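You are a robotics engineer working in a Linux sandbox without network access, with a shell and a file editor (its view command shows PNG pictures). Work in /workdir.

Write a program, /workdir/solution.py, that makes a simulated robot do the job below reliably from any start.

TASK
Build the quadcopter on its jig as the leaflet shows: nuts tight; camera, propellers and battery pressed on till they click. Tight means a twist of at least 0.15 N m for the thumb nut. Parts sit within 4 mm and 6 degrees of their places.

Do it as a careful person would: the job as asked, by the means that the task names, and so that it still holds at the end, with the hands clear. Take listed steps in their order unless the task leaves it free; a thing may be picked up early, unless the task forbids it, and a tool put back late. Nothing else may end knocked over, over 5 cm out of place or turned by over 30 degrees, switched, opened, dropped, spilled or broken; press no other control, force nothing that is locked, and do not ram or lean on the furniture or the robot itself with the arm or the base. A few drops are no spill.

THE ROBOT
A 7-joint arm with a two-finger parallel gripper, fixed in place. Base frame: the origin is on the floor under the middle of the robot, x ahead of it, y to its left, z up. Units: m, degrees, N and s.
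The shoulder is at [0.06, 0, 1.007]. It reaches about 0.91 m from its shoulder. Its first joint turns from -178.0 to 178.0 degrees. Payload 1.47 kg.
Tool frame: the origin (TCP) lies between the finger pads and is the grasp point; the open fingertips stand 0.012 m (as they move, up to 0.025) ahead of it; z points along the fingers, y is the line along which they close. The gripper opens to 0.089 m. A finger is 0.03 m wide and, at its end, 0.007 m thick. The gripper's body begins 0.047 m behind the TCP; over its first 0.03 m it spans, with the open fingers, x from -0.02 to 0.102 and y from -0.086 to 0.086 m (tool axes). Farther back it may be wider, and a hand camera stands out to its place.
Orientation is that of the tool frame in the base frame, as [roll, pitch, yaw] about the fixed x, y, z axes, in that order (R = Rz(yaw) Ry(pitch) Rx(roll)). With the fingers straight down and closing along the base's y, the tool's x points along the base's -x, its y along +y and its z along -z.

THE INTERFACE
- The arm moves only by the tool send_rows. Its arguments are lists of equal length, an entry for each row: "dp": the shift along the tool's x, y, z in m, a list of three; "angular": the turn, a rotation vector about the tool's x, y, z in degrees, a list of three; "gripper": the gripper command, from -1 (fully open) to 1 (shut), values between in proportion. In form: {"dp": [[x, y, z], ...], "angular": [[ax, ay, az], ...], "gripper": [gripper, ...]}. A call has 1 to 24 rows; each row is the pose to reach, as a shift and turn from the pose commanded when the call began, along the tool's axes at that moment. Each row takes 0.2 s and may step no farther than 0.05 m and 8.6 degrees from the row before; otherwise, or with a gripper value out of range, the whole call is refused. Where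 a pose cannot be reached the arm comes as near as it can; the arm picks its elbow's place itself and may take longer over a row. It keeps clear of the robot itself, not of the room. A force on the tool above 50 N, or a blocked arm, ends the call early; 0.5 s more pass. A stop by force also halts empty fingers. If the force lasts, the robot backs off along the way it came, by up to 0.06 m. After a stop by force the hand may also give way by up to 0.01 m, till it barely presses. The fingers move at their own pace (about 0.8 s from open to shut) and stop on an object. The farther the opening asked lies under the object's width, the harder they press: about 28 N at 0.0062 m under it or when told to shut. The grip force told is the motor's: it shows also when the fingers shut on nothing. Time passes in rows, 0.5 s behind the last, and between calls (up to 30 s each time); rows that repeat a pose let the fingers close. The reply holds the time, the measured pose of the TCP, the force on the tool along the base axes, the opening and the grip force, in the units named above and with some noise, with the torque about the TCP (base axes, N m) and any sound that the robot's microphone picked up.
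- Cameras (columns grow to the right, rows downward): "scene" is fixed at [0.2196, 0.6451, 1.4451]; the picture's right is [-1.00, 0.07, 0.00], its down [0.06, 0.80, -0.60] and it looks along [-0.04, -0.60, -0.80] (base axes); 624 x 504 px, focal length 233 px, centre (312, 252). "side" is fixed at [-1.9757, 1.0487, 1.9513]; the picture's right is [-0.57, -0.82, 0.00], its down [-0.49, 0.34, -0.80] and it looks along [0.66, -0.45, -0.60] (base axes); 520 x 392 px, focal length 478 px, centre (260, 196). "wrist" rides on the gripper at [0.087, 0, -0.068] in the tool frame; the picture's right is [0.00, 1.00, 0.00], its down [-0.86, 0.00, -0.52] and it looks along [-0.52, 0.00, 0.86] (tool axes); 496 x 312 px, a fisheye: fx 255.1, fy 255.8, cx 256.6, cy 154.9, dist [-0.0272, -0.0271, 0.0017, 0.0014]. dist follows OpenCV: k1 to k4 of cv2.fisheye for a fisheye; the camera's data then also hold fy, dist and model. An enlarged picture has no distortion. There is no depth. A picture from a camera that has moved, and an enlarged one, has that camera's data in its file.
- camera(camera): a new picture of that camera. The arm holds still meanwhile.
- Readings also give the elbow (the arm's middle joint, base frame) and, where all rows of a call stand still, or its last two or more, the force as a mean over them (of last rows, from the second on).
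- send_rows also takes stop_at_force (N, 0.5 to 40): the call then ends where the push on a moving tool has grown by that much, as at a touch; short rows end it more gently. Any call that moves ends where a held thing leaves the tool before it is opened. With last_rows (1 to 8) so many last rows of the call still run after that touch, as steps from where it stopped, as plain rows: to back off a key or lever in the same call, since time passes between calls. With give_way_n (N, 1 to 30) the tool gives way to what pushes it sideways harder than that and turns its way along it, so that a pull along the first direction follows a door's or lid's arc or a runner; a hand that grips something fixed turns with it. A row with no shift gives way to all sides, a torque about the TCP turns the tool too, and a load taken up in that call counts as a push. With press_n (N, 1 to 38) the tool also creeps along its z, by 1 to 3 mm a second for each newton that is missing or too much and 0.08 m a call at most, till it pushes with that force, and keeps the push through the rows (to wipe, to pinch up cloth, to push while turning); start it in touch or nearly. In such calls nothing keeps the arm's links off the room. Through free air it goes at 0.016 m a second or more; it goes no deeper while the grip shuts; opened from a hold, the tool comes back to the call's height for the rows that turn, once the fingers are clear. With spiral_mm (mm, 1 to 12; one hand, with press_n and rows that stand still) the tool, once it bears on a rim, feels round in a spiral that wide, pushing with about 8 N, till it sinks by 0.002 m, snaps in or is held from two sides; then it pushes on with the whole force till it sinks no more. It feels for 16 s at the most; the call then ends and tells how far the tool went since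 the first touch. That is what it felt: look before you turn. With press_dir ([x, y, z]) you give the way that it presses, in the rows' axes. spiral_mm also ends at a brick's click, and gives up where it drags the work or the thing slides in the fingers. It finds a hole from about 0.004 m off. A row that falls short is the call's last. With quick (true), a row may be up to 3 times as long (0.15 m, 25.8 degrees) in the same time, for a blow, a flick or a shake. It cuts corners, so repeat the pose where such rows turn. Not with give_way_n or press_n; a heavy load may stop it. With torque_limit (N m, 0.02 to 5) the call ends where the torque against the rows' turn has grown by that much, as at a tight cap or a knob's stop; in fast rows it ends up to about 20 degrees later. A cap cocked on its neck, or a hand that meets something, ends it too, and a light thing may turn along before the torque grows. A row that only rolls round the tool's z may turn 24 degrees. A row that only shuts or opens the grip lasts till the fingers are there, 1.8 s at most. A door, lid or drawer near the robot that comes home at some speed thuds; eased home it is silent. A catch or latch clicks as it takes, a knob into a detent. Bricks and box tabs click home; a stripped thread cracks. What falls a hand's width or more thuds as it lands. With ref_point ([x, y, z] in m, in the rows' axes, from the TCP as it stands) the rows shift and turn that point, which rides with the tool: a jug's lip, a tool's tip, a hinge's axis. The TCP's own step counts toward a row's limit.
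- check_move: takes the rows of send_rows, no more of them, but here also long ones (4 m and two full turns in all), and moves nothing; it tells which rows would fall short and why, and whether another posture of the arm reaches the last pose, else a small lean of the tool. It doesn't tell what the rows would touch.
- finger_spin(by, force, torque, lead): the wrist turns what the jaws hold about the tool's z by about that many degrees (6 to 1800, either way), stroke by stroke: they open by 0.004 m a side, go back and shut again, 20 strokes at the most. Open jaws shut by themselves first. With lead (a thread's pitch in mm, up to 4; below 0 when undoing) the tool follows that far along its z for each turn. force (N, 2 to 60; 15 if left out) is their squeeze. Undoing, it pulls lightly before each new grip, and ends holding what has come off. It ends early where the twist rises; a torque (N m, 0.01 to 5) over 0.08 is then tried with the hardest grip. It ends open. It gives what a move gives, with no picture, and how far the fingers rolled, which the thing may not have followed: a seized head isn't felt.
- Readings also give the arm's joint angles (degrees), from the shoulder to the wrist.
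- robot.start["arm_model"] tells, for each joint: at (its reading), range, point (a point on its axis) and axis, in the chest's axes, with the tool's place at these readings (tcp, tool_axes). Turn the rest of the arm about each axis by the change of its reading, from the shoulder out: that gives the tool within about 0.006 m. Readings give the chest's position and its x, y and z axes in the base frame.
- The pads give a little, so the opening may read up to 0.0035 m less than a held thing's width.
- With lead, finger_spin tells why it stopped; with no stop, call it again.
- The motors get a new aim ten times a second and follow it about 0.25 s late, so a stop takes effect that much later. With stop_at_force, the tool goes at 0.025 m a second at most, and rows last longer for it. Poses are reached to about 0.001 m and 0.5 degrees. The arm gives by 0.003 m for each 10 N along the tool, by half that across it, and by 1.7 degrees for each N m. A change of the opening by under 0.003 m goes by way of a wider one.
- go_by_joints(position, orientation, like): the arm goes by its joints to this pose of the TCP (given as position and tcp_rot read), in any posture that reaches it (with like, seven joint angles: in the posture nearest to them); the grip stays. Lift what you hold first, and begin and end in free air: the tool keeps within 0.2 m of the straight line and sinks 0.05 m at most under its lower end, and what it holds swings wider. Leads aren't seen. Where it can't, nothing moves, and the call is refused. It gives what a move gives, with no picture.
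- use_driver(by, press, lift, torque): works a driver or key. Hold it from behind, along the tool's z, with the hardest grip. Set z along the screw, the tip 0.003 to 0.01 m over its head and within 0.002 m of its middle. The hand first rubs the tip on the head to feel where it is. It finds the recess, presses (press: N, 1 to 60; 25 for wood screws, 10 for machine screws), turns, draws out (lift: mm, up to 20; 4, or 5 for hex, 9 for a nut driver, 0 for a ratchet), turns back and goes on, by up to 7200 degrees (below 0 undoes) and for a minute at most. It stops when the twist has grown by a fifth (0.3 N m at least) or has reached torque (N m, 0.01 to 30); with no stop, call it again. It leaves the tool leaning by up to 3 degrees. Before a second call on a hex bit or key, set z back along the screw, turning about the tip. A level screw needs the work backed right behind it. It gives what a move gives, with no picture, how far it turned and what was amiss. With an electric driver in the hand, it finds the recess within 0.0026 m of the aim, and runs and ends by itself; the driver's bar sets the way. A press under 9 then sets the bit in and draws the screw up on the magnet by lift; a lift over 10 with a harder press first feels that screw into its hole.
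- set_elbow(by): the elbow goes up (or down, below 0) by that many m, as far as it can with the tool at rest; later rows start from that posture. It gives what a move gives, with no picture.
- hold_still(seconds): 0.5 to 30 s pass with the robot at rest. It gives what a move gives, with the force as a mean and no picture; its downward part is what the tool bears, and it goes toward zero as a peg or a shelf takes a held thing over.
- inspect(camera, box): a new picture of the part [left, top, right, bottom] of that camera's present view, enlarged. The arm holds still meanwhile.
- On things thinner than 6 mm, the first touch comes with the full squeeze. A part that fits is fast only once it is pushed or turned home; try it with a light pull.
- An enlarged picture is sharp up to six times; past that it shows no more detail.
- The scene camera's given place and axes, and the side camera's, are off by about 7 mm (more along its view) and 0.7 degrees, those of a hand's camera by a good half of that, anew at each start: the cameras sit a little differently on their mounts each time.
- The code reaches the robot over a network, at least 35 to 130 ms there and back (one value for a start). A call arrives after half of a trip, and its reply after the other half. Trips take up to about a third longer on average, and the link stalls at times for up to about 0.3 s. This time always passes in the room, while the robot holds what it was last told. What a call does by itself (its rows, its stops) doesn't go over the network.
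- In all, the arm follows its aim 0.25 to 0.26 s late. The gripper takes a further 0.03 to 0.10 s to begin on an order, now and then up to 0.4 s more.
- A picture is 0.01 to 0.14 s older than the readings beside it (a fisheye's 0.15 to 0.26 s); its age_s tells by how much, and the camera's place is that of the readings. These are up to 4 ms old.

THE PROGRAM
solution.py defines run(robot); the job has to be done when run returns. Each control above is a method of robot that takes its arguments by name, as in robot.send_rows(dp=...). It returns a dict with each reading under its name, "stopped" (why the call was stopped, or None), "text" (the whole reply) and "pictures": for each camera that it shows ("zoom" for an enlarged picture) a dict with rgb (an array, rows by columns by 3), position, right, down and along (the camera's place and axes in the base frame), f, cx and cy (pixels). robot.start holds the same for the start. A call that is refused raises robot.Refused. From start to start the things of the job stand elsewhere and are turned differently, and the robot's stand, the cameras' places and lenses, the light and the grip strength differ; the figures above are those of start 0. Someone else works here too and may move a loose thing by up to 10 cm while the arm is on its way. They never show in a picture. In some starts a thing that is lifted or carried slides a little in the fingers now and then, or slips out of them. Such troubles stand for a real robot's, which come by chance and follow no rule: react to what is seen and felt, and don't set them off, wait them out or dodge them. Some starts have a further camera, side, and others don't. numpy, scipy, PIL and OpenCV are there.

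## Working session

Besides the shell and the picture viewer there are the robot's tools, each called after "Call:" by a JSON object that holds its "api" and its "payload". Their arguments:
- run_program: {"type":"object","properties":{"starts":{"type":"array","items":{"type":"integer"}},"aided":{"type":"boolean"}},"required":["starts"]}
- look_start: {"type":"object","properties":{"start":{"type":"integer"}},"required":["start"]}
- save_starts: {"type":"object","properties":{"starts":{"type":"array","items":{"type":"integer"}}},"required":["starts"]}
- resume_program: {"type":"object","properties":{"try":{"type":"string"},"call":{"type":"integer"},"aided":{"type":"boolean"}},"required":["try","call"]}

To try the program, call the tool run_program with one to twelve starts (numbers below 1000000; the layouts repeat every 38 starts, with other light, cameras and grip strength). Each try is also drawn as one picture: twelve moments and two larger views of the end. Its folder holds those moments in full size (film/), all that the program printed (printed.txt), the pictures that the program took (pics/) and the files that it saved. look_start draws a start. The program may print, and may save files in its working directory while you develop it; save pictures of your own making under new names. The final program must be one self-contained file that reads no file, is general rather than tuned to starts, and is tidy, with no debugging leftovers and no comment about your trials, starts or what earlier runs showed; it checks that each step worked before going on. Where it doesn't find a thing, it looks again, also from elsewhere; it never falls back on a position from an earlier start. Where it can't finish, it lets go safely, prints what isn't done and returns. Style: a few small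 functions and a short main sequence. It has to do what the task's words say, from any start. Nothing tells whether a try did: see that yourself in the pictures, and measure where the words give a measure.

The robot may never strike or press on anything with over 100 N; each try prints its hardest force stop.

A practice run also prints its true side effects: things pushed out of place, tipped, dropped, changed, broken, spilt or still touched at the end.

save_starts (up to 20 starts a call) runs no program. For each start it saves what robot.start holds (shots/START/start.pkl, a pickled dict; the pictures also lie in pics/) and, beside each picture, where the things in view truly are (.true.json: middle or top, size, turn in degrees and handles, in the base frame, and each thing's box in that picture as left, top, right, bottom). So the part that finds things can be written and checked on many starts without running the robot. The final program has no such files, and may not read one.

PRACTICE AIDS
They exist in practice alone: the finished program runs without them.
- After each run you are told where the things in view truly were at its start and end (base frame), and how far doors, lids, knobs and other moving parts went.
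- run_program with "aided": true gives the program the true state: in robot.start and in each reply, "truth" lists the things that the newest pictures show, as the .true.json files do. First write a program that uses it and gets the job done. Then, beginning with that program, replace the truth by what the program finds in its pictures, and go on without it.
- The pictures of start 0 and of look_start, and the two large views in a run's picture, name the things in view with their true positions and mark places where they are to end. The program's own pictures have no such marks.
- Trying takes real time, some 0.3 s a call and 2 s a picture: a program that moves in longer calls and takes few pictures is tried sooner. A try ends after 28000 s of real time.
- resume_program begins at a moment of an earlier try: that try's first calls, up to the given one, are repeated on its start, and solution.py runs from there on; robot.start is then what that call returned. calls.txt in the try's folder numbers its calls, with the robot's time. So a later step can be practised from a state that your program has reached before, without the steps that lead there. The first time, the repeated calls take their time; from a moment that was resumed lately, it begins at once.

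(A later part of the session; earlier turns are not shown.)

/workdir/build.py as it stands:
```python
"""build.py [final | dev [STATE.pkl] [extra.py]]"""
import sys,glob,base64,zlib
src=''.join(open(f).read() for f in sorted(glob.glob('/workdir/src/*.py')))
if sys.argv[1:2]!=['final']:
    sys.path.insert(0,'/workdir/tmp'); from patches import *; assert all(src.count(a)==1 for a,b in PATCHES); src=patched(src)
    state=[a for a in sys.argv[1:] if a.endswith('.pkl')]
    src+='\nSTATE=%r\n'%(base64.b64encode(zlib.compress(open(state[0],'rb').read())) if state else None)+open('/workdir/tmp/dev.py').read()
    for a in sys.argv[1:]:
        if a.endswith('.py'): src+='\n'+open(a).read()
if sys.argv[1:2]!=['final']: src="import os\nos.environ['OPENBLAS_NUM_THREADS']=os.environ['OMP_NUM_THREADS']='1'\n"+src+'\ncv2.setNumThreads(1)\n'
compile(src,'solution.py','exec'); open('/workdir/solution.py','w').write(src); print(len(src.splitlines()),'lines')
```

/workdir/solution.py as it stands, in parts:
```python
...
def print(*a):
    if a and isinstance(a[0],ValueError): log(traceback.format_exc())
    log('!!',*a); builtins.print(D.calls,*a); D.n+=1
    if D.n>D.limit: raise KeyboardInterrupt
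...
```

```bash
cd /workdir; cat src/a_geom.py src/c_arm.py
```

```text
"""Builds the quadcopter on its jig.

The hand camera finds the jig, the cards and the loose parts by fitting models of them to its pictures. Each step of
the leaflet then picks its part, lets it down into its seat by touch, makes it fast and checks the result. A part that
lies awkwardly is first parked on a free place. The main sequence is run(), at the end of the file.
"""
import functools
import itertools
import math
import re
from collections import namedtuple

import cv2
import numpy as np
import scipy.linalg
from scipy.spatial import ConvexHull, cKDTree
from scipy.spatial.transform import Rotation

UP = np.array([0.0, 0.0, 1.0])
FLIP = np.diag([1.0, -1, -1, 1])
COLOURS = ["any", "table", "tan", "black", "grey", "white", "steel", "navy",
           "red", "orange", "gold", "brass", "yellow", "green", "teal", "blue", "purple"]


# ---------------------------------------------------------------- poses (4 x 4, mm and degrees)

def unit(v):
    return v / np.maximum(np.linalg.norm(v, axis=-1, keepdims=True), 1e-9)


def wrap(angle):
    return (angle + 180) % 360 - 180


def pose(shift=(0, 0, 0), turn=(0, 0, 0)):
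    """A pose, or a stack of them, from a shift and a rotation vector."""
    shift, turn = np.broadcast_arrays(np.asarray(shift, float), np.asarray(turn, float))
    T = np.tile(np.eye(4), shift.shape[:-1] + (1, 1))
    T[..., :3, :3] = Rotation.from_rotvec(np.radians(turn)).as_matrix()
    T[..., :3, 3] = shift
    return T


def at(x=0.0, y=0.0, z=0.0, yaw=0.0):
    return pose((x, y, z), (0, 0, yaw))


def from_axes(x, y, z, origin):
    return np.vstack([np.column_stack([x, y, z, origin]), [0, 0, 0, 1]])


def inv(T):
    return np.linalg.inv(T)


def carry(T, points):
    points = np.asarray(points)
    origin = T[..., None, :3, 3] if points.ndim > 1 else T[..., :3, 3]
    return points @ np.swapaxes(T[..., :3, :3], -1, -2) + origin


def turn_of(T):
    return Rotation.from_matrix(T[..., :3, :3]).as_rotvec(degrees=True)


def shifted(T, shift):
    T = T.copy()
    T[..., :3, 3] += shift
    return T


def turned(T, yaw):
    """The pose turned about the upright through its own origin, by one angle or by several."""
    return pose(T[:3, 3], np.multiply.outer(yaw, UP)) @ shifted(T, -T[:3, 3])


def distance(A, B):
    return np.linalg.norm((A - B)[..., :3, 3], axis=-1)


def angle_between(A, B):
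    return np.linalg.norm(turn_of(inv(A) @ B), axis=-1)


def camera_pose(picture):
    axes = Rotation.from_matrix(np.column_stack([picture[k] for k in ("right", "down", "along")])).as_matrix()
    return from_axes(*axes.T, np.array(picture["position"]) * 1000)


def bearing(v):
    return np.degrees(np.arctan2(v[..., 1], v[..., 0]))


def tilt_of(T):
    return np.degrees(np.arccos(np.clip(T[..., 2, 2], -1, 1)))


# ---------------------------------------------------------------- shapes made of convex solids

class Solid:
    """The convex hull of some corners, in one colour."""

    def __init__(self, colour, corners):
        self.colour = colour
        _, first = np.unique(np.round(corners, 6), axis=0, return_index=True)
        self.corners = np.asarray(corners, float)[np.sort(first)]
        hull = ConvexHull(self.corners)
        self.planes = np.unique(np.round(hull.equations, 6), axis=0)
        self.middle = (self.corners.min(0) + self.corners.max(0)) / 2
        self.radius = np.linalg.norm(self.corners - self.middle, axis=1).max()
        edges = {}
        for face, others, plane in zip(hull.simplices, hull.neighbors, hull.equations):
            for k, other in enumerate(others):
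                if plane[:3] @ hull.equations[other, :3] < 0.9999:
                    edges[tuple(sorted(np.delete(face, k)))] = plane[:3], hull.equations[other, :3]
        self.edges = np.array([[*self.corners[list(e)], *edges[e]] for e in sorted(edges)])

    def moved(self, T):
        return Solid(self.colour, carry(T, self.corners))


def block(colour, x, y, length, width, z0, z1, r=0.0, bevel=0.0, under=0.0):
    """An upright block with corners rounded by r, and bevels at its top and under it."""
    count = 32 if r > 8 else 24 if r > 2.6 else 12
    a = (np.arange(count) + 0.5) * 2 * math.pi / count
    way = np.column_stack([np.cos(a), np.sin(a)]) / math.cos(0.75 * math.pi / count)
    corners = []
    for z, inset in ((z0, under), (z0 + under, 0), (z1 - bevel, 0), (z1, bevel)):
        arc = max(r - inset, 0)
        ring = np.sign(way) * (np.array([length, width]) / 2 - inset - arc) + arc * way
        corners += [(x + u, y + v, z) for u, v in ring]
    return Solid(colour, corners)


def disc(colour, x, y, diameter, z0, z1, bevel=0.0, under=0.0):
    return block(colour, x, y, diameter, diameter, z0, z1, diameter / 2, bevel, under)


def hole(x, y, diameter, z):
    return disc("any", x, y, diameter, z, z + 0.02)


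def patch(colour, outline, z):
    return Solid(colour, [(x, y, z + dz) for x, y in outline for dz in (0, 0.03)])


def first_hit(solids, origin, rays):
    """How far along each unit ray the first solid lies, and which one it is (-1 for none)."""
    depth, index = np.full(len(rays), np.inf), np.full(len(rays), -1)
    for k, solid in enumerate(solids):
        to = solid.middle - origin
        near = np.flatnonzero((rays @ to) ** 2 > to @ to - solid.radius ** 2)
        if len(near):
            slope = rays[near] @ solid.planes[:, :3].T
            t = -(solid.planes @ [*origin, 1]) / np.where(slope == 0, 1e-12, slope)
            enter = np.where(slope < 0, t, 0).max(1)
            hit = (enter < np.where(slope < 0, np.inf, t).min(1)) & (enter < depth[near])
            depth[near[hit]], index[near[hit]] = enter[hit], k
    return depth, index


class Shape:
    """Solids in one frame, with points spread along their edges."""
    WAYS = unit(np.array([w for w in itertools.product(range(-2, 3), repeat=3) if max(map(abs, w)) == 2], float))

    def __init__(self, solids):
        self.solids = solids
        self.colours = np.array([COLOURS.index(s.colour) for s in solids] + [0])
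        self.corners = np.vstack([s.corners for s in solids])
        self.low, self.high = self.corners.min(0), self.corners.max(0)
        self.middle = (self.low + self.high) / 2
        self.radius = np.linalg.norm(self.corners - self.middle, axis=1).max()
        edges = np.vstack([s.edges for s in solids])
        length = np.linalg.norm(edges[:, 1] - edges[:, 0], axis=1)
        reach = np.cumsum(length)
        marks = np.arange(0.3, reach[-1], math.sqrt(self.radius) / 5)
        k = np.searchsorted(reach, marks)
        self.along = unit(edges[k, 1] - edges[k, 0])
        self.points = edges[k, 1] - self.along * (reach[k] - marks)[:, None]
        self.normals = edges[k, 2:]
        _, few = np.unique(np.round(self.points / 3), axis=0, return_index=True)
        self.skin = self.points[few]
        self.pairs = np.zeros((len(self.WAYS), 2, 96, 3), np.float32)
        self.pair_colours = np.zeros((len(self.WAYS), 96), int)

    def outline(self, eye):
        """The edge points seen from the eye: index, outward direction, and the colours inside and outside."""
        to = self.points - eye
        facing = np.einsum("nij,nj->ni", self.normals, to) < 0
        sharp = np.sum(self.normals[:, 0] * self.normals[:, 1], 1) < 0.8
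        k = np.flatnonzero((facing[:, 0] != facing[:, 1]) | (facing[:, 0] & sharp))
        out = unit(np.cross(self.along[k], to[k]))
        out *= np.sign(np.sum(out * self.normals[k].sum(1), 1))[:, None]
        depth, hit = first_hit(self.solids, eye, unit(np.vstack([to[k] - 0.15 * out, to[k] + 0.15 * out])))
        inside, outside = self.colours[hit].reshape(2, -1)
        seen = depth[len(k):] > np.linalg.norm(to[k], axis=1) - 0.6
        seen &= (np.abs(np.sum(self.along[k] * unit(to[k]), 1)) < 0.97) & (inside + outside > 0)
        seen &= (inside != outside) | (inside != COLOURS.index("black"))
        flip = inside == 0
        out[flip] *= -1
        return k[seen], out[seen], np.where(flip, outside, inside)[seen], np.where(flip, 0, outside)[seen]

    def pairs_from(self, eyes):
        """For each eye, pairs of points on both sides of the colour borders, and the colour on the inner side."""
        ways = np.argmax((eyes - self.middle) @ self.WAYS.T, 1)
        for way in set(ways[self.pair_colours[ways, 0] == 0]):
            eye = self.middle + (200 + 3 * self.radius) * self.WAYS[way]
            k, out, inside, outside = self.outline(eye)
            pick = np.flatnonzero(inside != outside)
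            pick = pick[np.arange(96) * 37 % 96 * len(pick) // 96]
            points, out, inside = self.points[k[pick]], out[pick], inside[pick]
            span = (0.12 + np.arange(96) * 0.618 % 1 * 0.4) * math.sqrt(self.radius)
            for side, sign in enumerate((-1, 1)):
                _, hit = first_hit(self.solids, eye, unit(points + sign * span[:, None] * out - eye))
                fitting = (self.colours[hit] == inside) == (sign < 0)
                self.pairs[way, side] = points + sign * np.where(fitting, span, 0.6)[:, None] * out
            self.pair_colours[way] = inside
        return ways


# ---------------------------------------------------------------- the arm and the room it has

SHOULDER = np.array([60.0, 0.0, 1007.0])
HAND_CAMERA = from_axes((0, 1, 0), (-0.856, 0, -0.517), (-0.517, 0, 0.856), (86.7, 0, -68.4))
FULL_OPEN = 89.0
NOTHING = np.zeros((0, 3))
# For both ends of a way: by what share the hand draws back toward the middle of the bench, and straightens up.
SHARES = (0, 0), (0.15, 0), (0.15, 0.4), (0.3, 0), (0.3, 0.7), (0.6, 0), (0.6, 1), (1, 1)
DRAW_BACKS = sorted(itertools.product(SHARES, repeat=2), key=np.sum) + [((0, 1), last) for last in SHARES]


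class Trouble(Exception):
    """A step did not work out."""


def tip_reach(opening):
    """How far the fingertips stand ahead of the TCP; they swing on 55 mm links."""
    return np.sqrt(55 ** 2 - (opening / 2 - 9) ** 2) - 30


def finger_boxes(opening):
    """The fingers and their links as (x0, x1, y0, y1, z0, z1) in the tool frame."""
    y, z = opening / 2, tip_reach(opening)
    one = [(-16, 16, y, y + 7, z - 15, z), (-16, 16, y, y + 13, z - 43, z - 15),
           (-20, 20, y, y + 19, z - 55, z - 43), (-20, 20, y, y + 38, -77, z - 55)]
    return one + [(x0, x1, -y1, -y0, z0, z1) for x0, x1, y0, y1, z0, z1 in one]


BODY_BOXES = [(-22, 22, -60, 60, -77, -47), (-38, 38, -60, 60, -135, -77), (70, 103, -18, 18, -105, -55),
              (-70, -38, -22, 22, -135, -85), (-50, 50, -50, 50, -185, -135), (-75, 75, -75, 75, -300, -185)]


def box_points(boxes, step):
    """Points on the leading faces and the long edges of boxes."""
    points = []
    for x0, x1, y0, y1, z0, z1 in boxes:
        def span(a, b, gap):
            return np.linspace(a, b, int((b - a) / gap) + 2)
        points += itertools.product(span(x0, x1, step), span(y0, y1, step), [z1])
        points += itertools.product((x0, x1), (y0, y1), span(z0, z1, 2 * step))
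    return np.array(points)


@functools.lru_cache(64)
def finger_points(opening):
    boxes = finger_boxes(opening)
    return np.vstack([box_points(boxes[::4], 3.6), box_points(boxes[1::4] + boxes[2::4] + boxes[3::4], 8)])


BODY_POINTS = np.vstack([box_points(BODY_BOXES[:4], 14), box_points(BODY_BOXES[4:], 80)])


def finger_solids(opening):
    return [Solid("hand", list(itertools.product(b[:2], b[2:4], b[4:]))) for b in finger_boxes(opening)]


def posture(T):
    """For tool poses, with the elbow up: whether they can be reached, the arm's stretch and its last joint.
    The tool may come in line with the forearm only at the far end of its reach, leaning straight outward."""
    z = T[..., :3, 2]
    flange = T[..., :3, 3] - 246.8 * z - SHOULDER
    forearm = out = unit(flange * [1, 1, 0])
    side = np.cross(UP, out)
    outward = (np.sum(flange * out, -1) > 600) & (np.abs(np.sum(z * side, -1)) < 0.1)
    for _ in range(4):
        ahead = unit(np.where(outward[..., None], np.cross(z, side), forearm - z * np.sum(forearm * z, -1, keepdims=True)))
        wrist = flange - 76 * ahead
        stretch = np.linalg.norm(wrist, axis=-1)
        bend = np.arccos(np.clip((351.2 ** 2 + stretch ** 2 - 297.7 ** 2) / (702.4 * stretch), -1, 1))
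        rise = (np.arcsin(wrist[..., 2] / stretch) - bend - 0.2225)[..., None]
        forearm = unit(wrist * [1, 1, 0]) * np.cos(rise) + UP * np.sin(rise)
    roll = np.degrees(np.arctan2(-np.sum(ahead * T[..., :3, 1], -1), np.sum(ahead * T[..., :3, 0], -1)))
    bent = (np.sum(forearm * z, -1) < 0.975) & (np.sum(ahead * out, -1) > 0.2)
    unfolded = (stretch > 150) & (np.linalg.norm(flange, axis=-1) > 220)
    return (stretch < 640) & unfolded & (bent | outward), stretch, roll


def pointing_down(heading, lean=(0, 0, 0)):
    """The tool turned so that its camera stands out toward heading, then leaned by a rotation vector."""
    return pose(turn=lean) @ pose(turn=np.multiply.outer(heading, UP)) @ FLIP


def heading_and_lean(T):
    axis = np.cross(-UP, T[:3, 2])
    lean = unit(axis) * math.degrees(math.atan2(np.linalg.norm(axis), -T[2, 2]))
    return bearing((pose(turn=-lean) @ T)[:3, 0]), lean


def between(A, B, step=45.0, extra_turn=0, turn_step=7.5):
    """Poses from A (left out) to B, near enough to each other to be rows."""
    (h0, lean0), (h1, lean1) = heading_and_lean(A), heading_and_lean(B)
    turn = wrap(h1 - h0) + extra_turn
    count = max(np.linalg.norm(B[:3, 3] - A[:3, 3]) / step, math.hypot(turn, np.linalg.norm(lean1 - lean0)) / turn_step)
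    t = np.linspace(0, 1, int(count) + 2)[1:]
    poses = pointing_down(h0 + turn * t, lean0 + np.outer(t, lean1 - lean0))
    return list(shifted(poses, A[:3, 3] + np.outer(t, B[:3, 3] - A[:3, 3])))


class Relief:
    """The height of whatever stands in the room, on a millimetre grid that starts at the frame's origin."""

    def __init__(self, frame, heights):
        self.frame, self.heights, self.into = frame, heights, inv(frame)

    def cells(self, local):
        index = (local[..., :2] + 0.5).astype(np.int32)
        return tuple(np.clip(index[..., k], 0, self.heights.shape[k] - 1) for k in (0, 1))

    def with_things(self, things):
        heights = self.heights.copy()
        for thing in things:
            for area, top in solid_tops(thing.shape, (self.into @ thing.T).tobytes(), heights.shape):
                np.maximum(heights[area], top, out=heights[area])
        return Relief(self.frame, heights)

    def widened(self, by):
        return Relief(self.frame, cv2.dilate(self.heights, cv2.getStructuringElement(cv2.MORPH_ELLIPSE, (2 * by + 1,) * 2)))

    def under(self, points):
        return self.heights[self.cells(carry(self.into, points))] + self.frame[2, 3]

    def gap(self, poses, points):
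        """The least height of the points over the relief, for each pose."""
        placed = carry((self.into @ poses).astype(np.float32), points.astype(np.float32))
        return (placed[..., 2] - self.heights[self.cells(placed)]).min(-1)


class Room:
    """A relief with a narrow and a wide margin, and the middle of the bench top."""

    def __init__(self, relief, middle):
        self.near, self.wide, self.middle = relief.widened(1), relief.widened(10), middle

    def way_over(self, A, B, extra_turn, points):
        """Poses from A to B, lifted on ramps wherever the points would come too low; None if something tall is in the way."""
        poses = np.array([A, *between(A, B, 14, extra_turn, 2.5)])
        needs, every = np.maximum(9 - self.wide.gap(poses, points), 0), np.arange(len(poses))
        some = np.union1d(every[::3], every[-1:])
        lifts = (needs - 7 * np.maximum(np.abs(some[:, None] - every) - 4, 0)).max(1)
        return list(shifted(poses[some], np.outer(lifts, UP))) if needs.max() < 80 else None


@functools.lru_cache(96)
def solid_tops(shape, placement, size):
    """The grid area and the top surface of each of a shape's solids."""
    T, tops = np.frombuffer(placement).reshape(4, 4), []
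    for solid in shape.solids:
        corners, planes = carry(T, solid.corners), solid.planes @ inv(T)
        low, high = (np.clip(c[:2], 0, size).astype(int) for c in (corners.min(0), corners.max(0) + 2))
        x, y = np.ogrid[low[0]:high[0], low[1]:high[1]]
        top, bottom = corners[:, 2].max(), corners[:, 2].min()
        for a, b, c, d in planes:
            level = (0.3 * math.hypot(a, b) - d - a * x - b * y) / (c if abs(c) > 1e-6 else 1e-6)
            top, bottom = (np.minimum(top, level), bottom) if c > -1e-6 else (top, np.maximum(bottom, level))
        tops.append((np.s_[low[0]:high[0], low[1]:high[1]], np.where(top >= bottom, top, -999).astype(np.float32)))
    return tops


class Arm:
    """The robot's controls in millimetres and base-frame poses."""

    def __init__(self, robot):
        self.robot, self.lens = robot, robot.start["pictures"]["wrist"]
        self.grip, self.clicked, self.stuck = -1.0, False, False
        self.note(robot.start)
        self.mount = inv(self.T) @ camera_pose(self.lens)

    def note(self, reply, aim=None):
        """Take in a reply. Readings scatter about the commanded pose, so that is followed by a running average."""
        self.reply = reply
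        self.T = pose(np.array(reply["position"]) * 1000,
                      Rotation.from_euler("xyz", reply["tcp_rot"], degrees=True).as_rotvec(degrees=True))
        self.opening, self.force = reply["opening"] * 1000, np.array(reply["ft_force"])
        self.squeeze = reply["grip_force"]
        self.joints, self.wrist, self.twist = reply["joint angles"], reply["joint angles"][6], reply["moment"][2]
        for sound in re.findall("snap|click|pop", " ".join(re.findall("heard: (.*)", reply["text"]))):
            self.clicked = sound != "pop"
        if aim is None or reply["stopped"] or distance(aim, self.T) > 2.5 or angle_between(aim, self.T) > 1.5:
            self.aim, self.doubt = self.T, 1.0
        elif aim is not self.aim:
            doubt = self.doubt + 0.08 + (distance(aim, self.aim) / 150) ** 2
            self.doubt, off = doubt / (1 + doubt), inv(aim) @ self.T
            self.aim = aim @ pose(self.doubt * off[:3, 3], min(self.doubt, 0.5) * turn_of(off))
        return reply["stopped"]

    def rows(self, poses, **options):
        """Send up to 24 poses as rows, and tell why the call stopped early, if it did."""
        steps = inv(self.aim) @ np.array(poses)
        reply = self.robot.send_rows(dp=(steps[:, :3, 3] / 1000).round(6).tolist(), angular=turn_of(steps).round(4).tolist(),
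                                     gripper=[self.grip] * len(steps), **options)
        return self.note(reply, poses[-1])

    def relax(self):
        """Give way to what pushes and twists the tool, by as much as the arm is bent by it."""
        if np.linalg.norm(self.force) > 2:
            self.line(shifted(turned(self.aim, 1.7 * self.twist), self.force / (6.7, 6.7, 3.3)))

    def roll(self, by, step, **options):
        """Turn about the fingers' axis, clockwise as seen along them."""
        angles = np.linspace(0, by, int(abs(by) / step) + 2)[1:]
        reply = self.robot.send_rows(dp=[[0, 0, 0]] * len(angles), angular=np.outer(angles, UP).round(3).tolist(),
                                     gripper=[self.grip] * len(angles), **options)
        return self.note(reply, None if options else self.aim @ at(yaw=by))

    def follow(self, poses, rest=0, **options):
        poses = list(poses) + [poses[-1]] * rest
        while poses:
            poses = between(self.aim, poses[0], 48)[:-1] + poses
            stopped = self.rows(poses[:22], **options)
            miss = distance(self.T, poses[:22][-1])
            poses = poses[22:]
            if stopped or miss > 15:
                return stopped or "out of reach"
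        return None

    def line(self, T, step=45.0, rest=0, **options):
        return self.follow(between(self.aim, T, step), rest, **options)

    def creep(self, T, stages=3, **options):
        """Go to a near pose in several calls, each of which takes out some of what the arm is off by."""
        for left in range(stages, 0, -1):
            stopped = self.line(shifted(T, (self.aim - T)[:3, 3] * (left - 1) / left), step=4, **options)
            if stopped:
                return stopped
        return None

    def aim_fingers(self, opening):
        self.grip = float(np.clip(1 - 2 * opening / FULL_OPEN, -1, 1))

    def fingers(self, opening):
        self.aim_fingers(opening)
        self.rows([self.aim] * 2)

    def route(self, goal, room, load=NOTHING, opening=None):
        """A low, free way to the goal, drawing back toward the middle of the bench if need be: its rise and its rest,
        on which the fingers may go to a new opening. None without one."""
        fingers = [finger_points(round(width))[::2] for width in np.linspace(self.opening, opening or self.opening, 3)]
        before, after, points = (np.vstack([BODY_POINTS, load[::2], *some]) for some in (fingers[:1], fingers[2:], fingers))

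        def drawn_back(T, inward, straighten):
            heading, lean = heading_and_lean(T)
            nearer = T[:3, 3] + (room.middle - T[:3, 3]) * [inward, inward, 0]
            T = shifted(pointing_down(heading, lean * (1 - straighten)), nearer)
            return shifted(T, UP * max(0, room.middle[2] + (40 if len(load) else 58) - carry(T, points)[:, 2].min()))

        for (first, last), extra in itertools.product(DRAW_BACKS, (0, -360, 360)):
            way = room.way_over(drawn_back(self.T, *first), drawn_back(goal, *last), extra, points)
            if way:
                rise, rest = between(self.T, way[0]), [T for pair in zip(way, [*way[1:], goal]) for T in between(*pair, 48, 0, 8)]
                fine, stretch, rolls = posture(np.array(rise + rest))
                rolls = np.unwrap(rolls, period=360)
                rolls += 360 * round((self.wrist - rolls[0]) / 360)
                if (np.abs(rolls).max() < max(186, abs(rolls[0]) + 3) and stretch.max() < 645
                        and (fine | (stretch > 600))[2:].all()
                        and (not first[0] or room.near.gap(np.array(between(self.T, way[0], 6, 0, 2)), before).min() > -1)
                        and (not last[0] or room.near.gap(np.array(between(way[-1], goal, 6, 0, 2)), after).min() > -1)):
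                    return rise, rest
        return None

    def travel(self, goal, room, load=NOTHING, opening=None):
        """Go to the goal over whatever is in the way; the fingers change their opening only once they are clear."""
        if self.stuck or abs(self.joints[0]) > (160 if len(load) else 135) or abs(self.joints[4]) > 125:
            self.line(shifted(self.T, 110 * UP))
            self.unfold(shifted(pointing_down(bearing(room.middle - SHOULDER)), room.middle + 330 * UP))
        way = self.route(goal, room, load, opening)
        if not way:
            raise Trouble("there is no free way for the arm")
        rise, rest = way
        if opening:
            if abs(opening - self.opening) > 3 and distance(rise[-1], self.T) > 2:
                self.follow(rise)
            self.aim_fingers(opening)
            rise = rise[-1:]
        stopped = self.follow(rise + rest, rest=2)
        self.stuck = stopped == "out of reach"
        if stopped:
            raise Trouble(f"the arm did not get to its goal: {stopped}")
        elbow, wrist = np.array(self.reply["elbow"]) * 1000 - SHOULDER, carry(self.T, (0, 0, -247)) - SHOULDER
        if abs(np.cross(unit(wrist * [1, 1, 0]), elbow)[2]) > 110 and abs(posture(self.T)[2]) < 165:
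            self.note(self.robot.set_elbow(by=0.3))
            self.line(goal, rest=2)

    def unfold(self, goal):
        """Go to a goal high over the bench, and take the posture with the elbow up there."""
        self.stuck = False
        self.line(shifted(self.T, goal[:3, 3] - self.T[:3, 3]))
        like = [bearing(goal[:3, 3] - SHOULDER), -15, 0, 115, 0, 75, posture(goal)[2]]
        self.note(self.robot.go_by_joints(position=(goal[:3, 3] / 1000).tolist(), like=np.array(like).tolist(),
                                          orientation=Rotation.from_matrix(goal[:3, :3]).as_euler("xyz", degrees=True).tolist()))
        self.line(goal, rest=2)

    def picture(self, points):
        """An enlarged picture from the hand camera that takes in these points, as far as it sees them."""
        seen = carry(inv(self.T @ self.mount), points)
        seen = seen[:, :2] / np.maximum(seen[:, 2:], 10)
        middle, half = (seen.min(0) + seen.max(0)) / 2, np.ptp(seen, axis=0).max() / 2
        lens = self.lens
        matrix = np.array([[lens["f"], 0, lens["cx"]], [0, lens["fy"], lens["cy"]], [0, 0, 1]])
        corners = middle + half * np.array([[[-1, -1], [-1, 1], [1, -1], [1, 1.0]]])
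        u, v = cv2.fisheye.distortPoints(corners, matrix, np.array(lens["dist"]))[0].T
        rows, columns = lens["rgb"].shape[:2]
        box = np.clip([u[:2].max(), v[::2].max(), u[2:].min() + 1, v[1::2].min() + 1], 0, [columns, rows] * 2)
        return self.robot.inspect(camera="wrist", box=[int(b) for b in box])["pictures"]["zoom"]
```

```bash
cd /workdir; python build.py final; cp solution.py tmp/final_032.py; rm -rf tmp/src032; cp -r src tmp/src032; python -c "import solution; print('ok')"; awk '{ if (length($0)>130) print FILENAME": "FNR" "length($0) }' solution.py; grep -nE "open\(|print\(|truth|pickle|TODO|debug" solution.py; python -m pyflakes solution.py 2>&1 | head
```

```text
2140 lines
ok
1439:def footprint(thing, way):
1459:    points = carry(poses, footprint(thing, ways[0]))
2117:                print(trouble)
2140:        print("not done:", ", ".join(undone + ["tightening the nuts"] * (not tight)))
python3.13: No module named pyflakes
```

Call:
{"api": "run_program", "payload": {"starts": [200,201,202,203,204,205,206,207,208,209]}}

```text
start 200: the program ran to its end; ended at 1665 s after 970 calls; force stops 0; side effects: none; picture: runs/032_start200/film.png
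truly, at the start (base frame, m): bottom plate middle [0.646, 0.203, 0.779], turned 22.0 degrees; red motor arm middle [0.182, 0.414, 0.768], turned -68.0 degrees; yellow motor arm middle [0.423, 0.518, 0.762], turned 58.0 degrees; yellow motor arm middle [0.13, 0.57, 0.76], turned 114.0 degrees; red motor arm middle [0.404, 0.224, 0.755], turned 139.0 degrees; spacer sleeve middle [0.461, 0.284, 0.76], turned 15.0 degrees; spacer sleeve middle [0.355, 0.187, 0.752], turned -179.0 degrees; clamp plate middle [0.52, 0.432, 0.756], turned -147.0 degrees; speed controller board middle [0.534, 0.165, 0.756], turned -45.0 degrees; flight controller board middle [0.581, 0.11, 0.756], turned -45.0 degrees; top plate middle [0.738, 0.132, 0.759], turned -45.0 degrees; red propeller middle [0.255, 0.278, 0.744], turned -15.0 degrees; yellow propeller middle [0.305, 0.338, 0.75], turned -51.0 degrees; yellow propeller middle [0.329, 0.595, 0.75], turned 140.0 degrees; red propeller middle [0.431, 0.692, 0.744], turned -13.0 degrees; thumb nut middle [0.813, 0.233, 0.746], turned 20.0 degrees
truly, at the end (base frame, m): bottom plate middle [0.455, 0.322, 0.783], turned -45.0 degrees; red motor arm middle [0.401, 0.332, 0.776], turned 176.0 degrees; yellow motor arm middle [0.466, 0.267, 0.776], turned -86.0 degrees; yellow motor arm middle [0.459, 0.392, 0.776], turned 96.0 degrees; red motor arm middle [0.525, 0.325, 0.776], turned -5.0 degrees; clamp plate middle [0.463, 0.329, 0.778], turned -45.0 degrees; flight controller board middle [0.463, 0.329, 0.782], turned -45.0 degrees; top plate middle [0.463, 0.329, 0.798], turned -45.0 degrees; red propeller middle [0.563, 0.322, 0.788], turned 175.0 degrees; yellow propeller middle [0.455, 0.43, 0.788], turned 96.0 degrees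; yellow propeller middle [0.468, 0.229, 0.788], turned 93.0 degrees; red propeller middle [0.363, 0.334, 0.788], turned 177.0 degrees; thumb nut middle [0.494, 0.36, 0.803], turned -65.0 degrees; thumb nut middle [0.432, 0.298, 0.803], turned -130.0 degrees; nose camera middle [0.412, 0.278, 0.772], turned -45.0 degrees; flight battery middle [0.463, 0.329, 0.808], turned 135.0 degrees
the clamp plate slipped out of the fingers
the red propeller slipped out of the fingers
the yellow propeller slipped out of the fingers

start 201: the program ran to its end; ended at 2000 s after 1155 calls; force stops 0; side effects: none; picture: runs/032_start201/film.png
truly, at the start (base frame, m): bottom plate middle [0.606, 0.238, 0.779], turned -46.0 degrees; red motor arm middle [0.228, 0.595, 0.761], turned 157.0 degrees; yellow motor arm middle [0.537, 0.423, 0.76], turned 90.0 degrees; yellow motor arm middle [0.513, 0.657, 0.755], turned 122.0 degrees; red motor arm middle [0.192, 0.414, 0.761], turned -85.0 degrees; spacer sleeve middle [0.331, 0.217, 0.752], turned -2.0 degrees; spacer sleeve middle [0.379, 0.326, 0.76], turned -102.0 degrees; clamp plate middle [0.666, 0.176, 0.766], turned -46.0 degrees; speed controller board middle [0.518, 0.155, 0.756], turned -46.0 degrees; flight controller board middle [0.564, 0.099, 0.756], turned -46.0 degrees; top plate middle [0.722, 0.119, 0.759], turned -46.0 degrees; red propeller middle [0.136, 0.444, 0.75], turned 31.0 degrees; yellow propeller middle [0.471, 0.447, 0.752], turned -9.0 degrees; yellow propeller middle [0.581, 0.353, 0.747], turned 5.0 degrees; red propeller middle [0.497, 0.731, 0.744], turned -131.0 degrees; thumb nut middle [0.715, 0.002, 0.746], turned 146.0 degrees
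truly, at the end (base frame, m): bottom plate middle [0.456, 0.321, 0.783], turned -45.0 degrees; red motor arm middle [0.526, 0.326, 0.776], turned -4.0 degrees; yellow motor arm middle [0.46, 0.392, 0.776], turned 95.0 degrees; yellow motor arm middle [0.467, 0.267, 0.776], turned -84.0 degrees; red motor arm middle [0.401, 0.332, 0.776], turned 175.0 degrees; clamp plate middle [0.464, 0.329, 0.778], turned -45.0 degrees; flight controller board middle [0.464, 0.329, 0.782], turned -45.0 degrees; top plate middle [0.464, 0.329, 0.798], turned -45.0 degrees; red propeller middle [0.564, 0.324, 0.788], turned 177.0 degrees; yellow propeller middle [0.471, 0.229, 0.788], turned 95.0 degrees; yellow propeller middle [0.456, 0.43, 0.788], turned 94.0 degrees; red propeller middle [0.363, 0.335, 0.788], turned -4.0 degrees; thumb nut middle [0.432, 0.298, 0.803], turned -100.0 degrees; thumb nut middle [0.495, 0.36, 0.803], turned -125.0 degrees; nose camera middle [0.412, 0.278, 0.772], turned -45.0 degrees; flight battery middle [0.464, 0.329, 0.808], turned 135.0 degrees
the fingers met something at the flight controller
the fingers met something at the flight controller

start 202: the program ran to its end; ended at 1493 s after 883 calls; force stops 0; side effects: none; picture: runs/032_start202/film.png
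truly, at the start (base frame, m): bottom plate middle [0.585, 0.355, 0.779], turned -45.0 degrees; red motor arm middle [0.346, 0.587, 0.761], turned 13.0 degrees; yellow motor arm middle [0.183, 0.515, 0.768], turned 5.0 degrees; yellow motor arm middle [0.173, 0.766, 0.759], turned -155.0 degrees; red motor arm middle [0.028, 0.548, 0.755], turned 146.0 degrees; spacer sleeve middle [0.486, 0.321, 0.752], turned 47.0 degrees; spacer sleeve middle [0.38, 0.254, 0.752], turned 29.0 degrees; clamp plate middle [0.562, 0.484, 0.756], turned 96.0 degrees; speed controller board middle [0.499, 0.271, 0.756], turned -45.0 degrees; flight controller board middle [0.545, 0.216, 0.756], turned -45.0 degrees; top plate middle [0.703, 0.238, 0.759], turned -45.0 degrees; red propeller middle [0.396, 0.746, 0.744], turned 180.0 degrees; yellow propeller middle [0.212, 0.617, 0.75], turned 108.0 degrees; yellow propeller middle [0.287, 0.355, 0.744], turned -143.0 degrees; red propeller middle [0.47, 0.528, 0.752], turned -164.0 degrees; thumb nut middle [0.46, 0.399, 0.754], turned -56.0 degrees
truly, at the end (base frame, m): bottom plate middle [0.421, 0.427, 0.783], turned -45.0 degrees; red motor arm middle [0.49, 0.432, 0.776], turned -5.0 degrees; yellow motor arm middle [0.431, 0.373, 0.776], turned -86.0 degrees; yellow motor arm middle [0.425, 0.497, 0.776], turned 94.0 degrees; red motor arm middle [0.366, 0.438, 0.776], turned 175.0 degrees; clamp plate middle [0.428, 0.434, 0.778], turned 135.0 degrees; top plate middle [0.428, 0.435, 0.798], turned -45.0 degrees; red propeller middle [0.529, 0.429, 0.788], turned -4.0 degrees; yellow propeller middle [0.423, 0.536, 0.788], turned 94.0 degrees; yellow propeller middle [0.434, 0.335, 0.788], turned 93.0 degrees; red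 propeller middle [0.328, 0.441, 0.788], turned -4.0 degrees; thumb nut middle [0.459, 0.466, 0.803], turned 111.0 degrees; thumb nut middle [0.397, 0.404, 0.803], turned -71.0 degrees; nose camera middle [0.377, 0.384, 0.772], turned -45.0 degrees; flight battery middle [0.428, 0.435, 0.808], turned -45.0 degrees; frame parts board middle [0.596, 0.238, 0.747], turned -45.0 degrees

start 203: the program ran to its end; ended at 1344 s after 797 calls; force stops 0; side effects: none; picture: runs/032_start203/film.png
truly, at the start (base frame, m): bottom plate middle [0.661, 0.167, 0.779], turned 128.0 degrees; red motor arm middle [0.316, 0.495, 0.766], turned 64.0 degrees; yellow motor arm middle [0.171, 0.459, 0.762], turned -176.0 degrees; yellow motor arm middle [0.375, 0.396, 0.766], turned 76.0 degrees; red motor arm middle [0.283, 0.568, 0.755], turned 36.0 degrees; spacer sleeve middle [0.454, -0.028, 0.752], turned 102.0 degrees; spacer sleeve middle [0.531, 0.212, 0.76], turned 8.0 degrees; clamp plate middle [0.727, 0.092, 0.766], turned -49.0 degrees; speed controller board middle [0.57, 0.059, 0.756], turned -45.0 degrees; flight controller board middle [0.616, 0.004, 0.756], turned -45.0 degrees; top plate middle [0.774, 0.025, 0.759], turned -45.0 degrees; red propeller middle [0.503, 0.431, 0.744], turned -44.0 degrees; yellow propeller middle [0.129, 0.32, 0.744], turned -14.0 degrees; yellow propeller middle [0.325, 0.169, 0.744], turned 37.0 degrees; red propeller middle [0.445, 0.511, 0.745], turned -118.0 degrees; thumb nut middle [0.78, -0.093, 0.746], turned 6.0 degrees
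truly, at the end (base frame, m): bottom plate middle [0.491, 0.215, 0.783], turned -45.0 degrees; red motor arm middle [0.436, 0.225, 0.776], turned 176.0 degrees; yellow motor arm middle [0.502, 0.16, 0.776], turned -85.0 degrees; yellow motor arm middle [0.495, 0.285, 0.776], turned 95.0 degrees; red motor arm middle [0.561, 0.219, 0.776], turned -6.0 degrees; clamp plate middle [0.499, 0.222, 0.778], turned 135.0 degrees; speed controller board middle [0.503, 0.227, 0.774], turned -45.0 degrees; flight controller board middle [0.499, 0.222, 0.782], turned -45.0 degrees; top plate middle [0.499, 0.222, 0.798], turned 135.0 degrees; red propeller middle [0.599, 0.215, 0.788], turned -5.0 degrees; yellow propeller middle [0.505, 0.122, 0.788], turned -86.0 degrees; yellow propeller middle [0.492, 0.323, 0.788], turned 94.0 degrees; red propeller middle [0.398, 0.228, 0.788], turned -3.0 degrees; thumb nut middle [0.467, 0.191, 0.803], turned -20.0 degrees; thumb nut middle [0.53, 0.254, 0.803], turned 124.0 degrees; nose camera middle [0.447, 0.171, 0.772], turned -44.0 degrees

start 204: the program ran to its end; ended at 1503 s after 896 calls; force stops 0; side effects: none; picture: runs/032_start204/film.png
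truly, at the start (base frame, m): bottom plate middle [0.543, -0.205, 0.779], turned -78.0 degrees; red motor arm middle [0.498, 0.164, 0.761], turned -75.0 degrees; yellow motor arm middle [0.609, -0.028, 0.755], turned -75.0 degrees; yellow motor arm middle [0.383, 0.273, 0.761], turned -129.0 degrees; red motor arm middle [0.568, 0.367, 0.76], turned 42.0 degrees; spacer sleeve middle [0.256, -0.347, 0.752], turned -152.0 degrees; spacer sleeve middle [0.405, -0.079, 0.76], turned -101.0 degrees; clamp plate middle [0.515, -0.299, 0.766], turned -90.0 degrees; speed controller board middle [0.395, -0.211, 0.756], turned -90.0 degrees; flight controller board middle [0.388, -0.283, 0.756], turned -90.0 degrees; top plate middle [0.515, -0.379, 0.759], turned -90.0 degrees; red propeller middle [0.586, -0.069, 0.745], turned 137.0 degrees; yellow propeller middle [0.439, 0.07, 0.744], turned 10.0 degrees; yellow propeller middle [0.375, -0.009, 0.752], turned 17.0 degrees; red propeller middle [0.607, 0.126, 0.744], turned -117.0 degrees; thumb nut middle [0.461, -0.085, 0.754], turned -43.0 degrees
truly, at the end (base frame, m): bottom plate middle [0.449, -0.045, 0.783], turned -90.0 degrees; red motor arm middle [0.502, -0.091, 0.776], turned -49.0 degrees; yellow motor arm middle [0.418, -0.091, 0.776], turned -131.0 degrees; yellow motor arm middle [0.501, 0.002, 0.776], turned 50.0 degrees; red motor arm middle [0.418, 0.001, 0.776], turned 131.0 degrees; clamp plate middle [0.459, -0.045, 0.778], turned -90.0 degrees; flight controller board middle [0.459, -0.045, 0.782], turned -90.0 degrees; top plate middle [0.459, -0.045, 0.798], turned -90.0 degrees; red propeller middle [0.392, 0.03, 0.788], turned 132.0 degrees; yellow propeller middle [0.392, -0.119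, 0.788], turned 48.0 degrees; yellow propeller middle [0.526, 0.031, 0.788], turned 49.0 degrees; red propeller middle [0.527, -0.119, 0.788], turned -49.0 degrees; thumb nut middle [0.416, -0.045, 0.803], turned -110.0 degrees; thumb nut middle [0.504, -0.045, 0.803], turned 127.0 degrees; nose camera middle [0.387, -0.045, 0.772], turned -90.0 degrees; flight battery middle [0.459, -0.045, 0.808], turned -90.0 degrees

start 205: the program ran to its end; ended at 1429 s after 833 calls; force stops 0; side effects: none; picture: runs/032_start205/film.png
truly, at the start (base frame, m): bottom plate middle [0.475, 0.415, 0.769], turned 47.0 degrees; red motor arm middle [0.103, 0.457, 0.763], turned 175.0 degrees; yellow motor arm middle [0.497, 0.211, 0.763], turned -99.0 degrees; yellow motor arm middle [0.35, 0.505, 0.761], turned 155.0 degrees; red motor arm middle [0.299, 0.339, 0.768], turned 87.0 degrees; spacer sleeve middle [0.324, 0.16, 0.752], turned 14.0 degrees; spacer sleeve middle [0.613, 0.305, 0.752], turned -81.0 degrees; clamp plate middle [0.61, -0.074, 0.763], turned 29.0 degrees; speed controller board middle [0.534, 0.094, 0.756], turned -45.0 degrees; flight controller board middle [0.581, 0.039, 0.756], turned -45.0 degrees; top plate middle [0.738, 0.061, 0.759], turned -45.0 degrees; red propeller middle [0.158, 0.465, 0.751], turned 40.0 degrees; yellow propeller middle [0.287, 0.644, 0.744], turned -49.0 degrees; yellow propeller middle [0.371, 0.437, 0.75], turned -43.0 degrees; red propeller middle [0.372, 0.584, 0.744], turned 61.0 degrees; thumb nut middle [0.658, 0.252, 0.752], turned -168.0 degrees
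truly, at the end (base frame, m): bottom plate middle [0.455, 0.251, 0.783], turned -45.0 degrees; red motor arm middle [0.401, 0.261, 0.776], turned 176.0 degrees; yellow motor arm middle [0.46, 0.321, 0.776], turned 95.0 degrees; yellow motor arm middle [0.466, 0.196, 0.776], turned -86.0 degrees; red motor arm middle [0.526, 0.255, 0.776], turned -6.0 degrees; clamp plate middle [0.463, 0.259, 0.778], turned 135.0 degrees; speed controller board middle [0.468, 0.263, 0.774], turned -45.0 degrees; flight controller board middle [0.464, 0.259, 0.782], turned -45.0 degrees; top plate middle [0.463, 0.259, 0.798], turned -45.0 degrees; red propeller middle [0.363, 0.264, 0.788], turned -3.0 degrees; yellow propeller middle [0.456, 0.359, 0.788], turned 94.0 degrees; yellow propeller middle [0.468, 0.158, 0.788], turned 94.0 degrees; red propeller middle [0.564, 0.251, 0.788], turned 175.0 degrees; thumb nut middle [0.494, 0.29, 0.803], turned 97.0 degrees; thumb nut middle [0.432, 0.227, 0.803], turned -141.0 degrees; nose camera middle [0.412, 0.207, 0.772], turned -44.0 degrees
the red propeller was not caught

start 206: the program ran to its end; ended at 1741 s after 968 calls; force stops 0; side effects: none; picture: runs/032_start206/film.png
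truly, at the start (base frame, m): bottom plate middle [0.581, 0.424, 0.775], turned -176.0 degrees; red motor arm middle [0.406, 0.644, 0.755], turned -74.0 degrees; yellow motor arm middle [0.322, 0.261, 0.755], turned -57.0 degrees; yellow motor arm middle [0.247, 0.766, 0.762], turned 27.0 degrees; red motor arm middle [0.265, 0.532, 0.768], turned 56.0 degrees; spacer sleeve middle [0.28, 0.355, 0.752], turned 86.0 degrees; spacer sleeve middle [0.508, 0.357, 0.752], turned 45.0 degrees; clamp plate middle [0.646, 0.294, 0.766], turned -45.0 degrees; speed controller board middle [0.499, 0.271, 0.756], turned -45.0 degrees; flight controller board middle [0.545, 0.216, 0.756], turned -45.0 degrees; top plate middle [0.703, 0.238, 0.759], turned -45.0 degrees; red propeller middle [0.288, 0.59, 0.75], turned -48.0 degrees; yellow propeller middle [0.054, 0.566, 0.745], turned -74.0 degrees; yellow propeller middle [0.302, 0.748, 0.745], turned 159.0 degrees; red propeller middle [0.322, 0.479, 0.747], turned -145.0 degrees; thumb nut middle [0.588, 0.117, 0.752], turned -50.0 degrees
truly, at the end (base frame, m): bottom plate middle [0.42, 0.427, 0.783], turned -45.0 degrees; red motor arm middle [0.49, 0.432, 0.776], turned -4.0 degrees; yellow motor arm middle [0.425, 0.498, 0.776], turned 95.0 degrees; yellow motor arm middle [0.431, 0.373, 0.776], turned -85.0 degrees; red motor arm middle [0.366, 0.438, 0.776], turned 176.0 degrees; clamp plate middle [0.428, 0.435, 0.778], turned -45.0 degrees; top plate middle [0.429, 0.435, 0.798], turned -45.0 degrees; red propeller middle [0.328, 0.441, 0.788], turned -4.0 degrees; yellow propeller middle [0.434, 0.335, 0.788], turned 94.0 degrees; yellow propeller middle [0.422, 0.536, 0.788], turned 94.0 degrees; red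 propeller middle [0.528, 0.429, 0.788], turned 176.0 degrees; thumb nut middle [0.459, 0.466, 0.803], turned -40.0 degrees; thumb nut middle [0.397, 0.404, 0.803], turned 153.0 degrees; nose camera middle [0.377, 0.384, 0.772], turned -45.0 degrees; flight battery middle [0.429, 0.435, 0.808], turned -45.0 degrees; frame parts board middle [0.596, 0.238, 0.747], turned -45.0 degrees
the red motor arm slipped out of the fingers
the yellow propeller slipped out of the fingers

start 207: the program ran to its end; ended at 1464 s after 850 calls; force stops 0; side effects: none; picture: runs/032_start207/film.png
truly, at the start (base frame, m): bottom plate middle [0.55, -0.296, 0.779], turned -95.0 degrees; red motor arm middle [0.472, 0.318, 0.759], turned -101.0 degrees; yellow motor arm middle [0.585, 0.133, 0.761], turned 38.0 degrees; yellow motor arm middle [0.493, 0.005, 0.763], turned 81.0 degrees; red motor arm middle [0.581, 0.262, 0.761], turned -93.0 degrees; spacer sleeve middle [0.339, -0.174, 0.752], turned -56.0 degrees; spacer sleeve middle [0.256, -0.354, 0.752], turned 52.0 degrees; clamp plate middle [0.61, -0.394, 0.761], turned -103.0 degrees; speed controller board middle [0.43, -0.284, 0.756], turned -95.0 degrees; flight controller board middle [0.417, -0.355, 0.756], turned -95.0 degrees; top plate middle [0.536, -0.462, 0.759], turned -95.0 degrees; red propeller middle [0.349, -0.044, 0.748], turned 165.0 degrees; yellow propeller middle [0.299, 0.06, 0.744], turned 96.0 degrees; yellow propeller middle [0.406, 0.333, 0.744], turned 152.0 degrees; red propeller middle [0.426, 0.202, 0.75], turned -138.0 degrees; thumb nut middle [0.439, -0.146, 0.754], turned 107.0 degrees
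truly, at the end (base frame, m): bottom plate middle [0.449, -0.095, 0.783], turned -90.0 degrees; red motor arm middle [0.418, -0.049, 0.776], turned 131.0 degrees; yellow motor arm middle [0.419, -0.142, 0.776], turned -130.0 degrees; yellow motor arm middle [0.502, -0.049, 0.776], turned 50.0 degrees; red motor arm middle [0.502, -0.141, 0.776], turned -49.0 degrees; clamp plate middle [0.46, -0.095, 0.778], turned -90.0 degrees; speed controller board middle [0.466, -0.095, 0.774], turned -90.0 degrees; flight controller board middle [0.46, -0.095, 0.782], turned -90.0 degrees; top plate middle [0.46, -0.095, 0.798], turned 90.0 degrees; red propeller middle [0.393, -0.02, 0.788], turned -49.0 degrees; yellow propeller middle [0.394, -0.171, 0.788], turned -130.0 degrees; yellow propeller middle [0.527, -0.02, 0.788], turned -131.0 degrees; red propeller middle [0.527, -0.17, 0.788], turned 131.0 degrees; thumb nut middle [0.416, -0.095, 0.803], turned -161.0 degrees; thumb nut middle [0.504, -0.095, 0.803], turned -34.0 degrees; nose camera middle [0.388, -0.095, 0.772], turned -89.0 degrees
the thumb nut has moved

start 208: the program ran to its end; ended at 1655 s after 985 calls; force stops 0; side effects: none; picture: runs/032_start208/film.png
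truly, at the start (base frame, m): bottom plate middle [0.543, -0.208, 0.779], turned -90.0 degrees; red motor arm middle [0.356, 0.362, 0.761], turned 80.0 degrees; yellow motor arm middle [0.302, 0.149, 0.761], turned -162.0 degrees; yellow motor arm middle [0.561, 0.161, 0.761], turned 136.0 degrees; red motor arm middle [0.504, 0.296, 0.761], turned 133.0 degrees; spacer sleeve middle [0.419, -0.354, 0.758], turned -77.0 degrees; spacer sleeve middle [0.445, -0.005, 0.76], turned 112.0 degrees; clamp plate middle [0.542, -0.294, 0.766], turned -90.0 degrees; speed controller board middle [0.423, -0.205, 0.756], turned -90.0 degrees; flight controller board middle [0.416, -0.277, 0.756], turned -90.0 degrees; top plate middle [0.542, -0.374, 0.759], turned -90.0 degrees; red propeller middle [0.345, 0.012, 0.747], turned -126.0 degrees; yellow propeller middle [0.715, 0.234, 0.744], turned -34.0 degrees; yellow propeller middle [0.279, 0.308, 0.747], turned -69.0 degrees; red propeller middle [0.39, 0.199, 0.751], turned 5.0 degrees; thumb nut middle [0.251, -0.363, 0.746], turned -19.0 degrees
truly, at the end (base frame, m): bottom plate middle [0.449, -0.045, 0.783], turned -90.0 degrees; red motor arm middle [0.418, 0.001, 0.776], turned 131.0 degrees; yellow motor arm middle [0.418, -0.091, 0.776], turned -131.0 degrees; yellow motor arm middle [0.502, 0.002, 0.776], turned 51.0 degrees; red motor arm middle [0.503, -0.091, 0.776], turned -49.0 degrees; clamp plate middle [0.461, -0.045, 0.778], turned -90.0 degrees; speed controller board middle [0.467, -0.045, 0.774], turned -90.0 degrees; flight controller board middle [0.46, -0.045, 0.782], turned -90.0 degrees; top plate middle [0.46, -0.045, 0.798], turned 90.0 degrees; red propeller middle [0.393, 0.029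, 0.788], turned 132.0 degrees; yellow propeller middle [0.393, -0.12, 0.788], turned -132.0 degrees; yellow propeller middle [0.526, 0.032, 0.788], turned -130.0 degrees; red propeller middle [0.528, -0.12, 0.788], turned -48.0 degrees; thumb nut middle [0.504, -0.045, 0.803], turned -84.0 degrees; thumb nut middle [0.416, -0.045, 0.803], turned -121.0 degrees; nose camera middle [0.388, -0.045, 0.772], turned -90.0 degrees
the yellow propeller has moved
the arm did not get to its goal: out of reach
there is no free way for the arm

start 209: the program ran to its end; ended at 1628 s after 962 calls; force stops 0; side effects: none; picture: runs/032_start209/film.png
truly, at the start (base frame, m): bottom plate middle [0.559, -0.126, 0.773], turned 97.0 degrees; red motor arm middle [0.292, 0.239, 0.766], turned -116.0 degrees; yellow motor arm middle [0.456, 0.078, 0.763], turned -169.0 degrees; yellow motor arm middle [0.369, 0.028, 0.763], turned 86.0 degrees; red motor arm middle [0.461, 0.301, 0.761], turned -122.0 degrees; spacer sleeve middle [0.353, -0.426, 0.752], turned -33.0 degrees; spacer sleeve middle [0.299, 0.125, 0.752], turned -12.0 degrees; clamp plate middle [0.635, -0.343, 0.754], turned -2.0 degrees; speed controller board middle [0.422, -0.169, 0.756], turned -92.0 degrees; flight controller board middle [0.412, -0.241, 0.756], turned -92.0 degrees; top plate middle [0.535, -0.342, 0.759], turned -92.0 degrees; red propeller middle [0.317, 0.042, 0.744], turned -101.0 degrees; yellow propeller middle [0.618, 0.168, 0.744], turned 53.0 degrees; yellow propeller middle [0.593, -0.036, 0.745], turned -150.0 degrees; red propeller middle [0.412, 0.412, 0.75], turned -36.0 degrees; thumb nut middle [0.305, -0.056, 0.746], turned 135.0 degrees
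truly, at the end (base frame, m): bottom plate middle [0.449, 0.005, 0.783], turned -90.0 degrees; red motor arm middle [0.418, 0.051, 0.776], turned 131.0 degrees; yellow motor arm middle [0.501, 0.052, 0.776], turned 51.0 degrees; yellow motor arm middle [0.419, -0.041, 0.776], turned -130.0 degrees; red motor arm middle [0.502, -0.041, 0.776], turned -50.0 degrees; clamp plate middle [0.461, 0.005, 0.778], turned -90.0 degrees; flight controller board middle [0.461, 0.005, 0.782], turned -90.0 degrees; top plate middle [0.46, 0.005, 0.798], turned -90.0 degrees; red propeller middle [0.527, -0.07, 0.788], turned 131.0 degrees; yellow propeller middle [0.395, -0.07, 0.788], turned 50.0 degrees; yellow propeller middle [0.525, 0.082, 0.788], turned 50.0 degrees; red propeller middle [0.393, 0.08, 0.788], turned 132.0 degrees; thumb nut middle [0.504, 0.005, 0.803], turned -20.0 degrees; thumb nut middle [0.416, 0.005, 0.803], turned 75.0 degrees; nose camera middle [0.388, 0.005, 0.772], turned -89.0 degrees; flight battery middle [0.46, 0.005, 0.808], turned -90.0 degrees
the thumb nut was not caught
```

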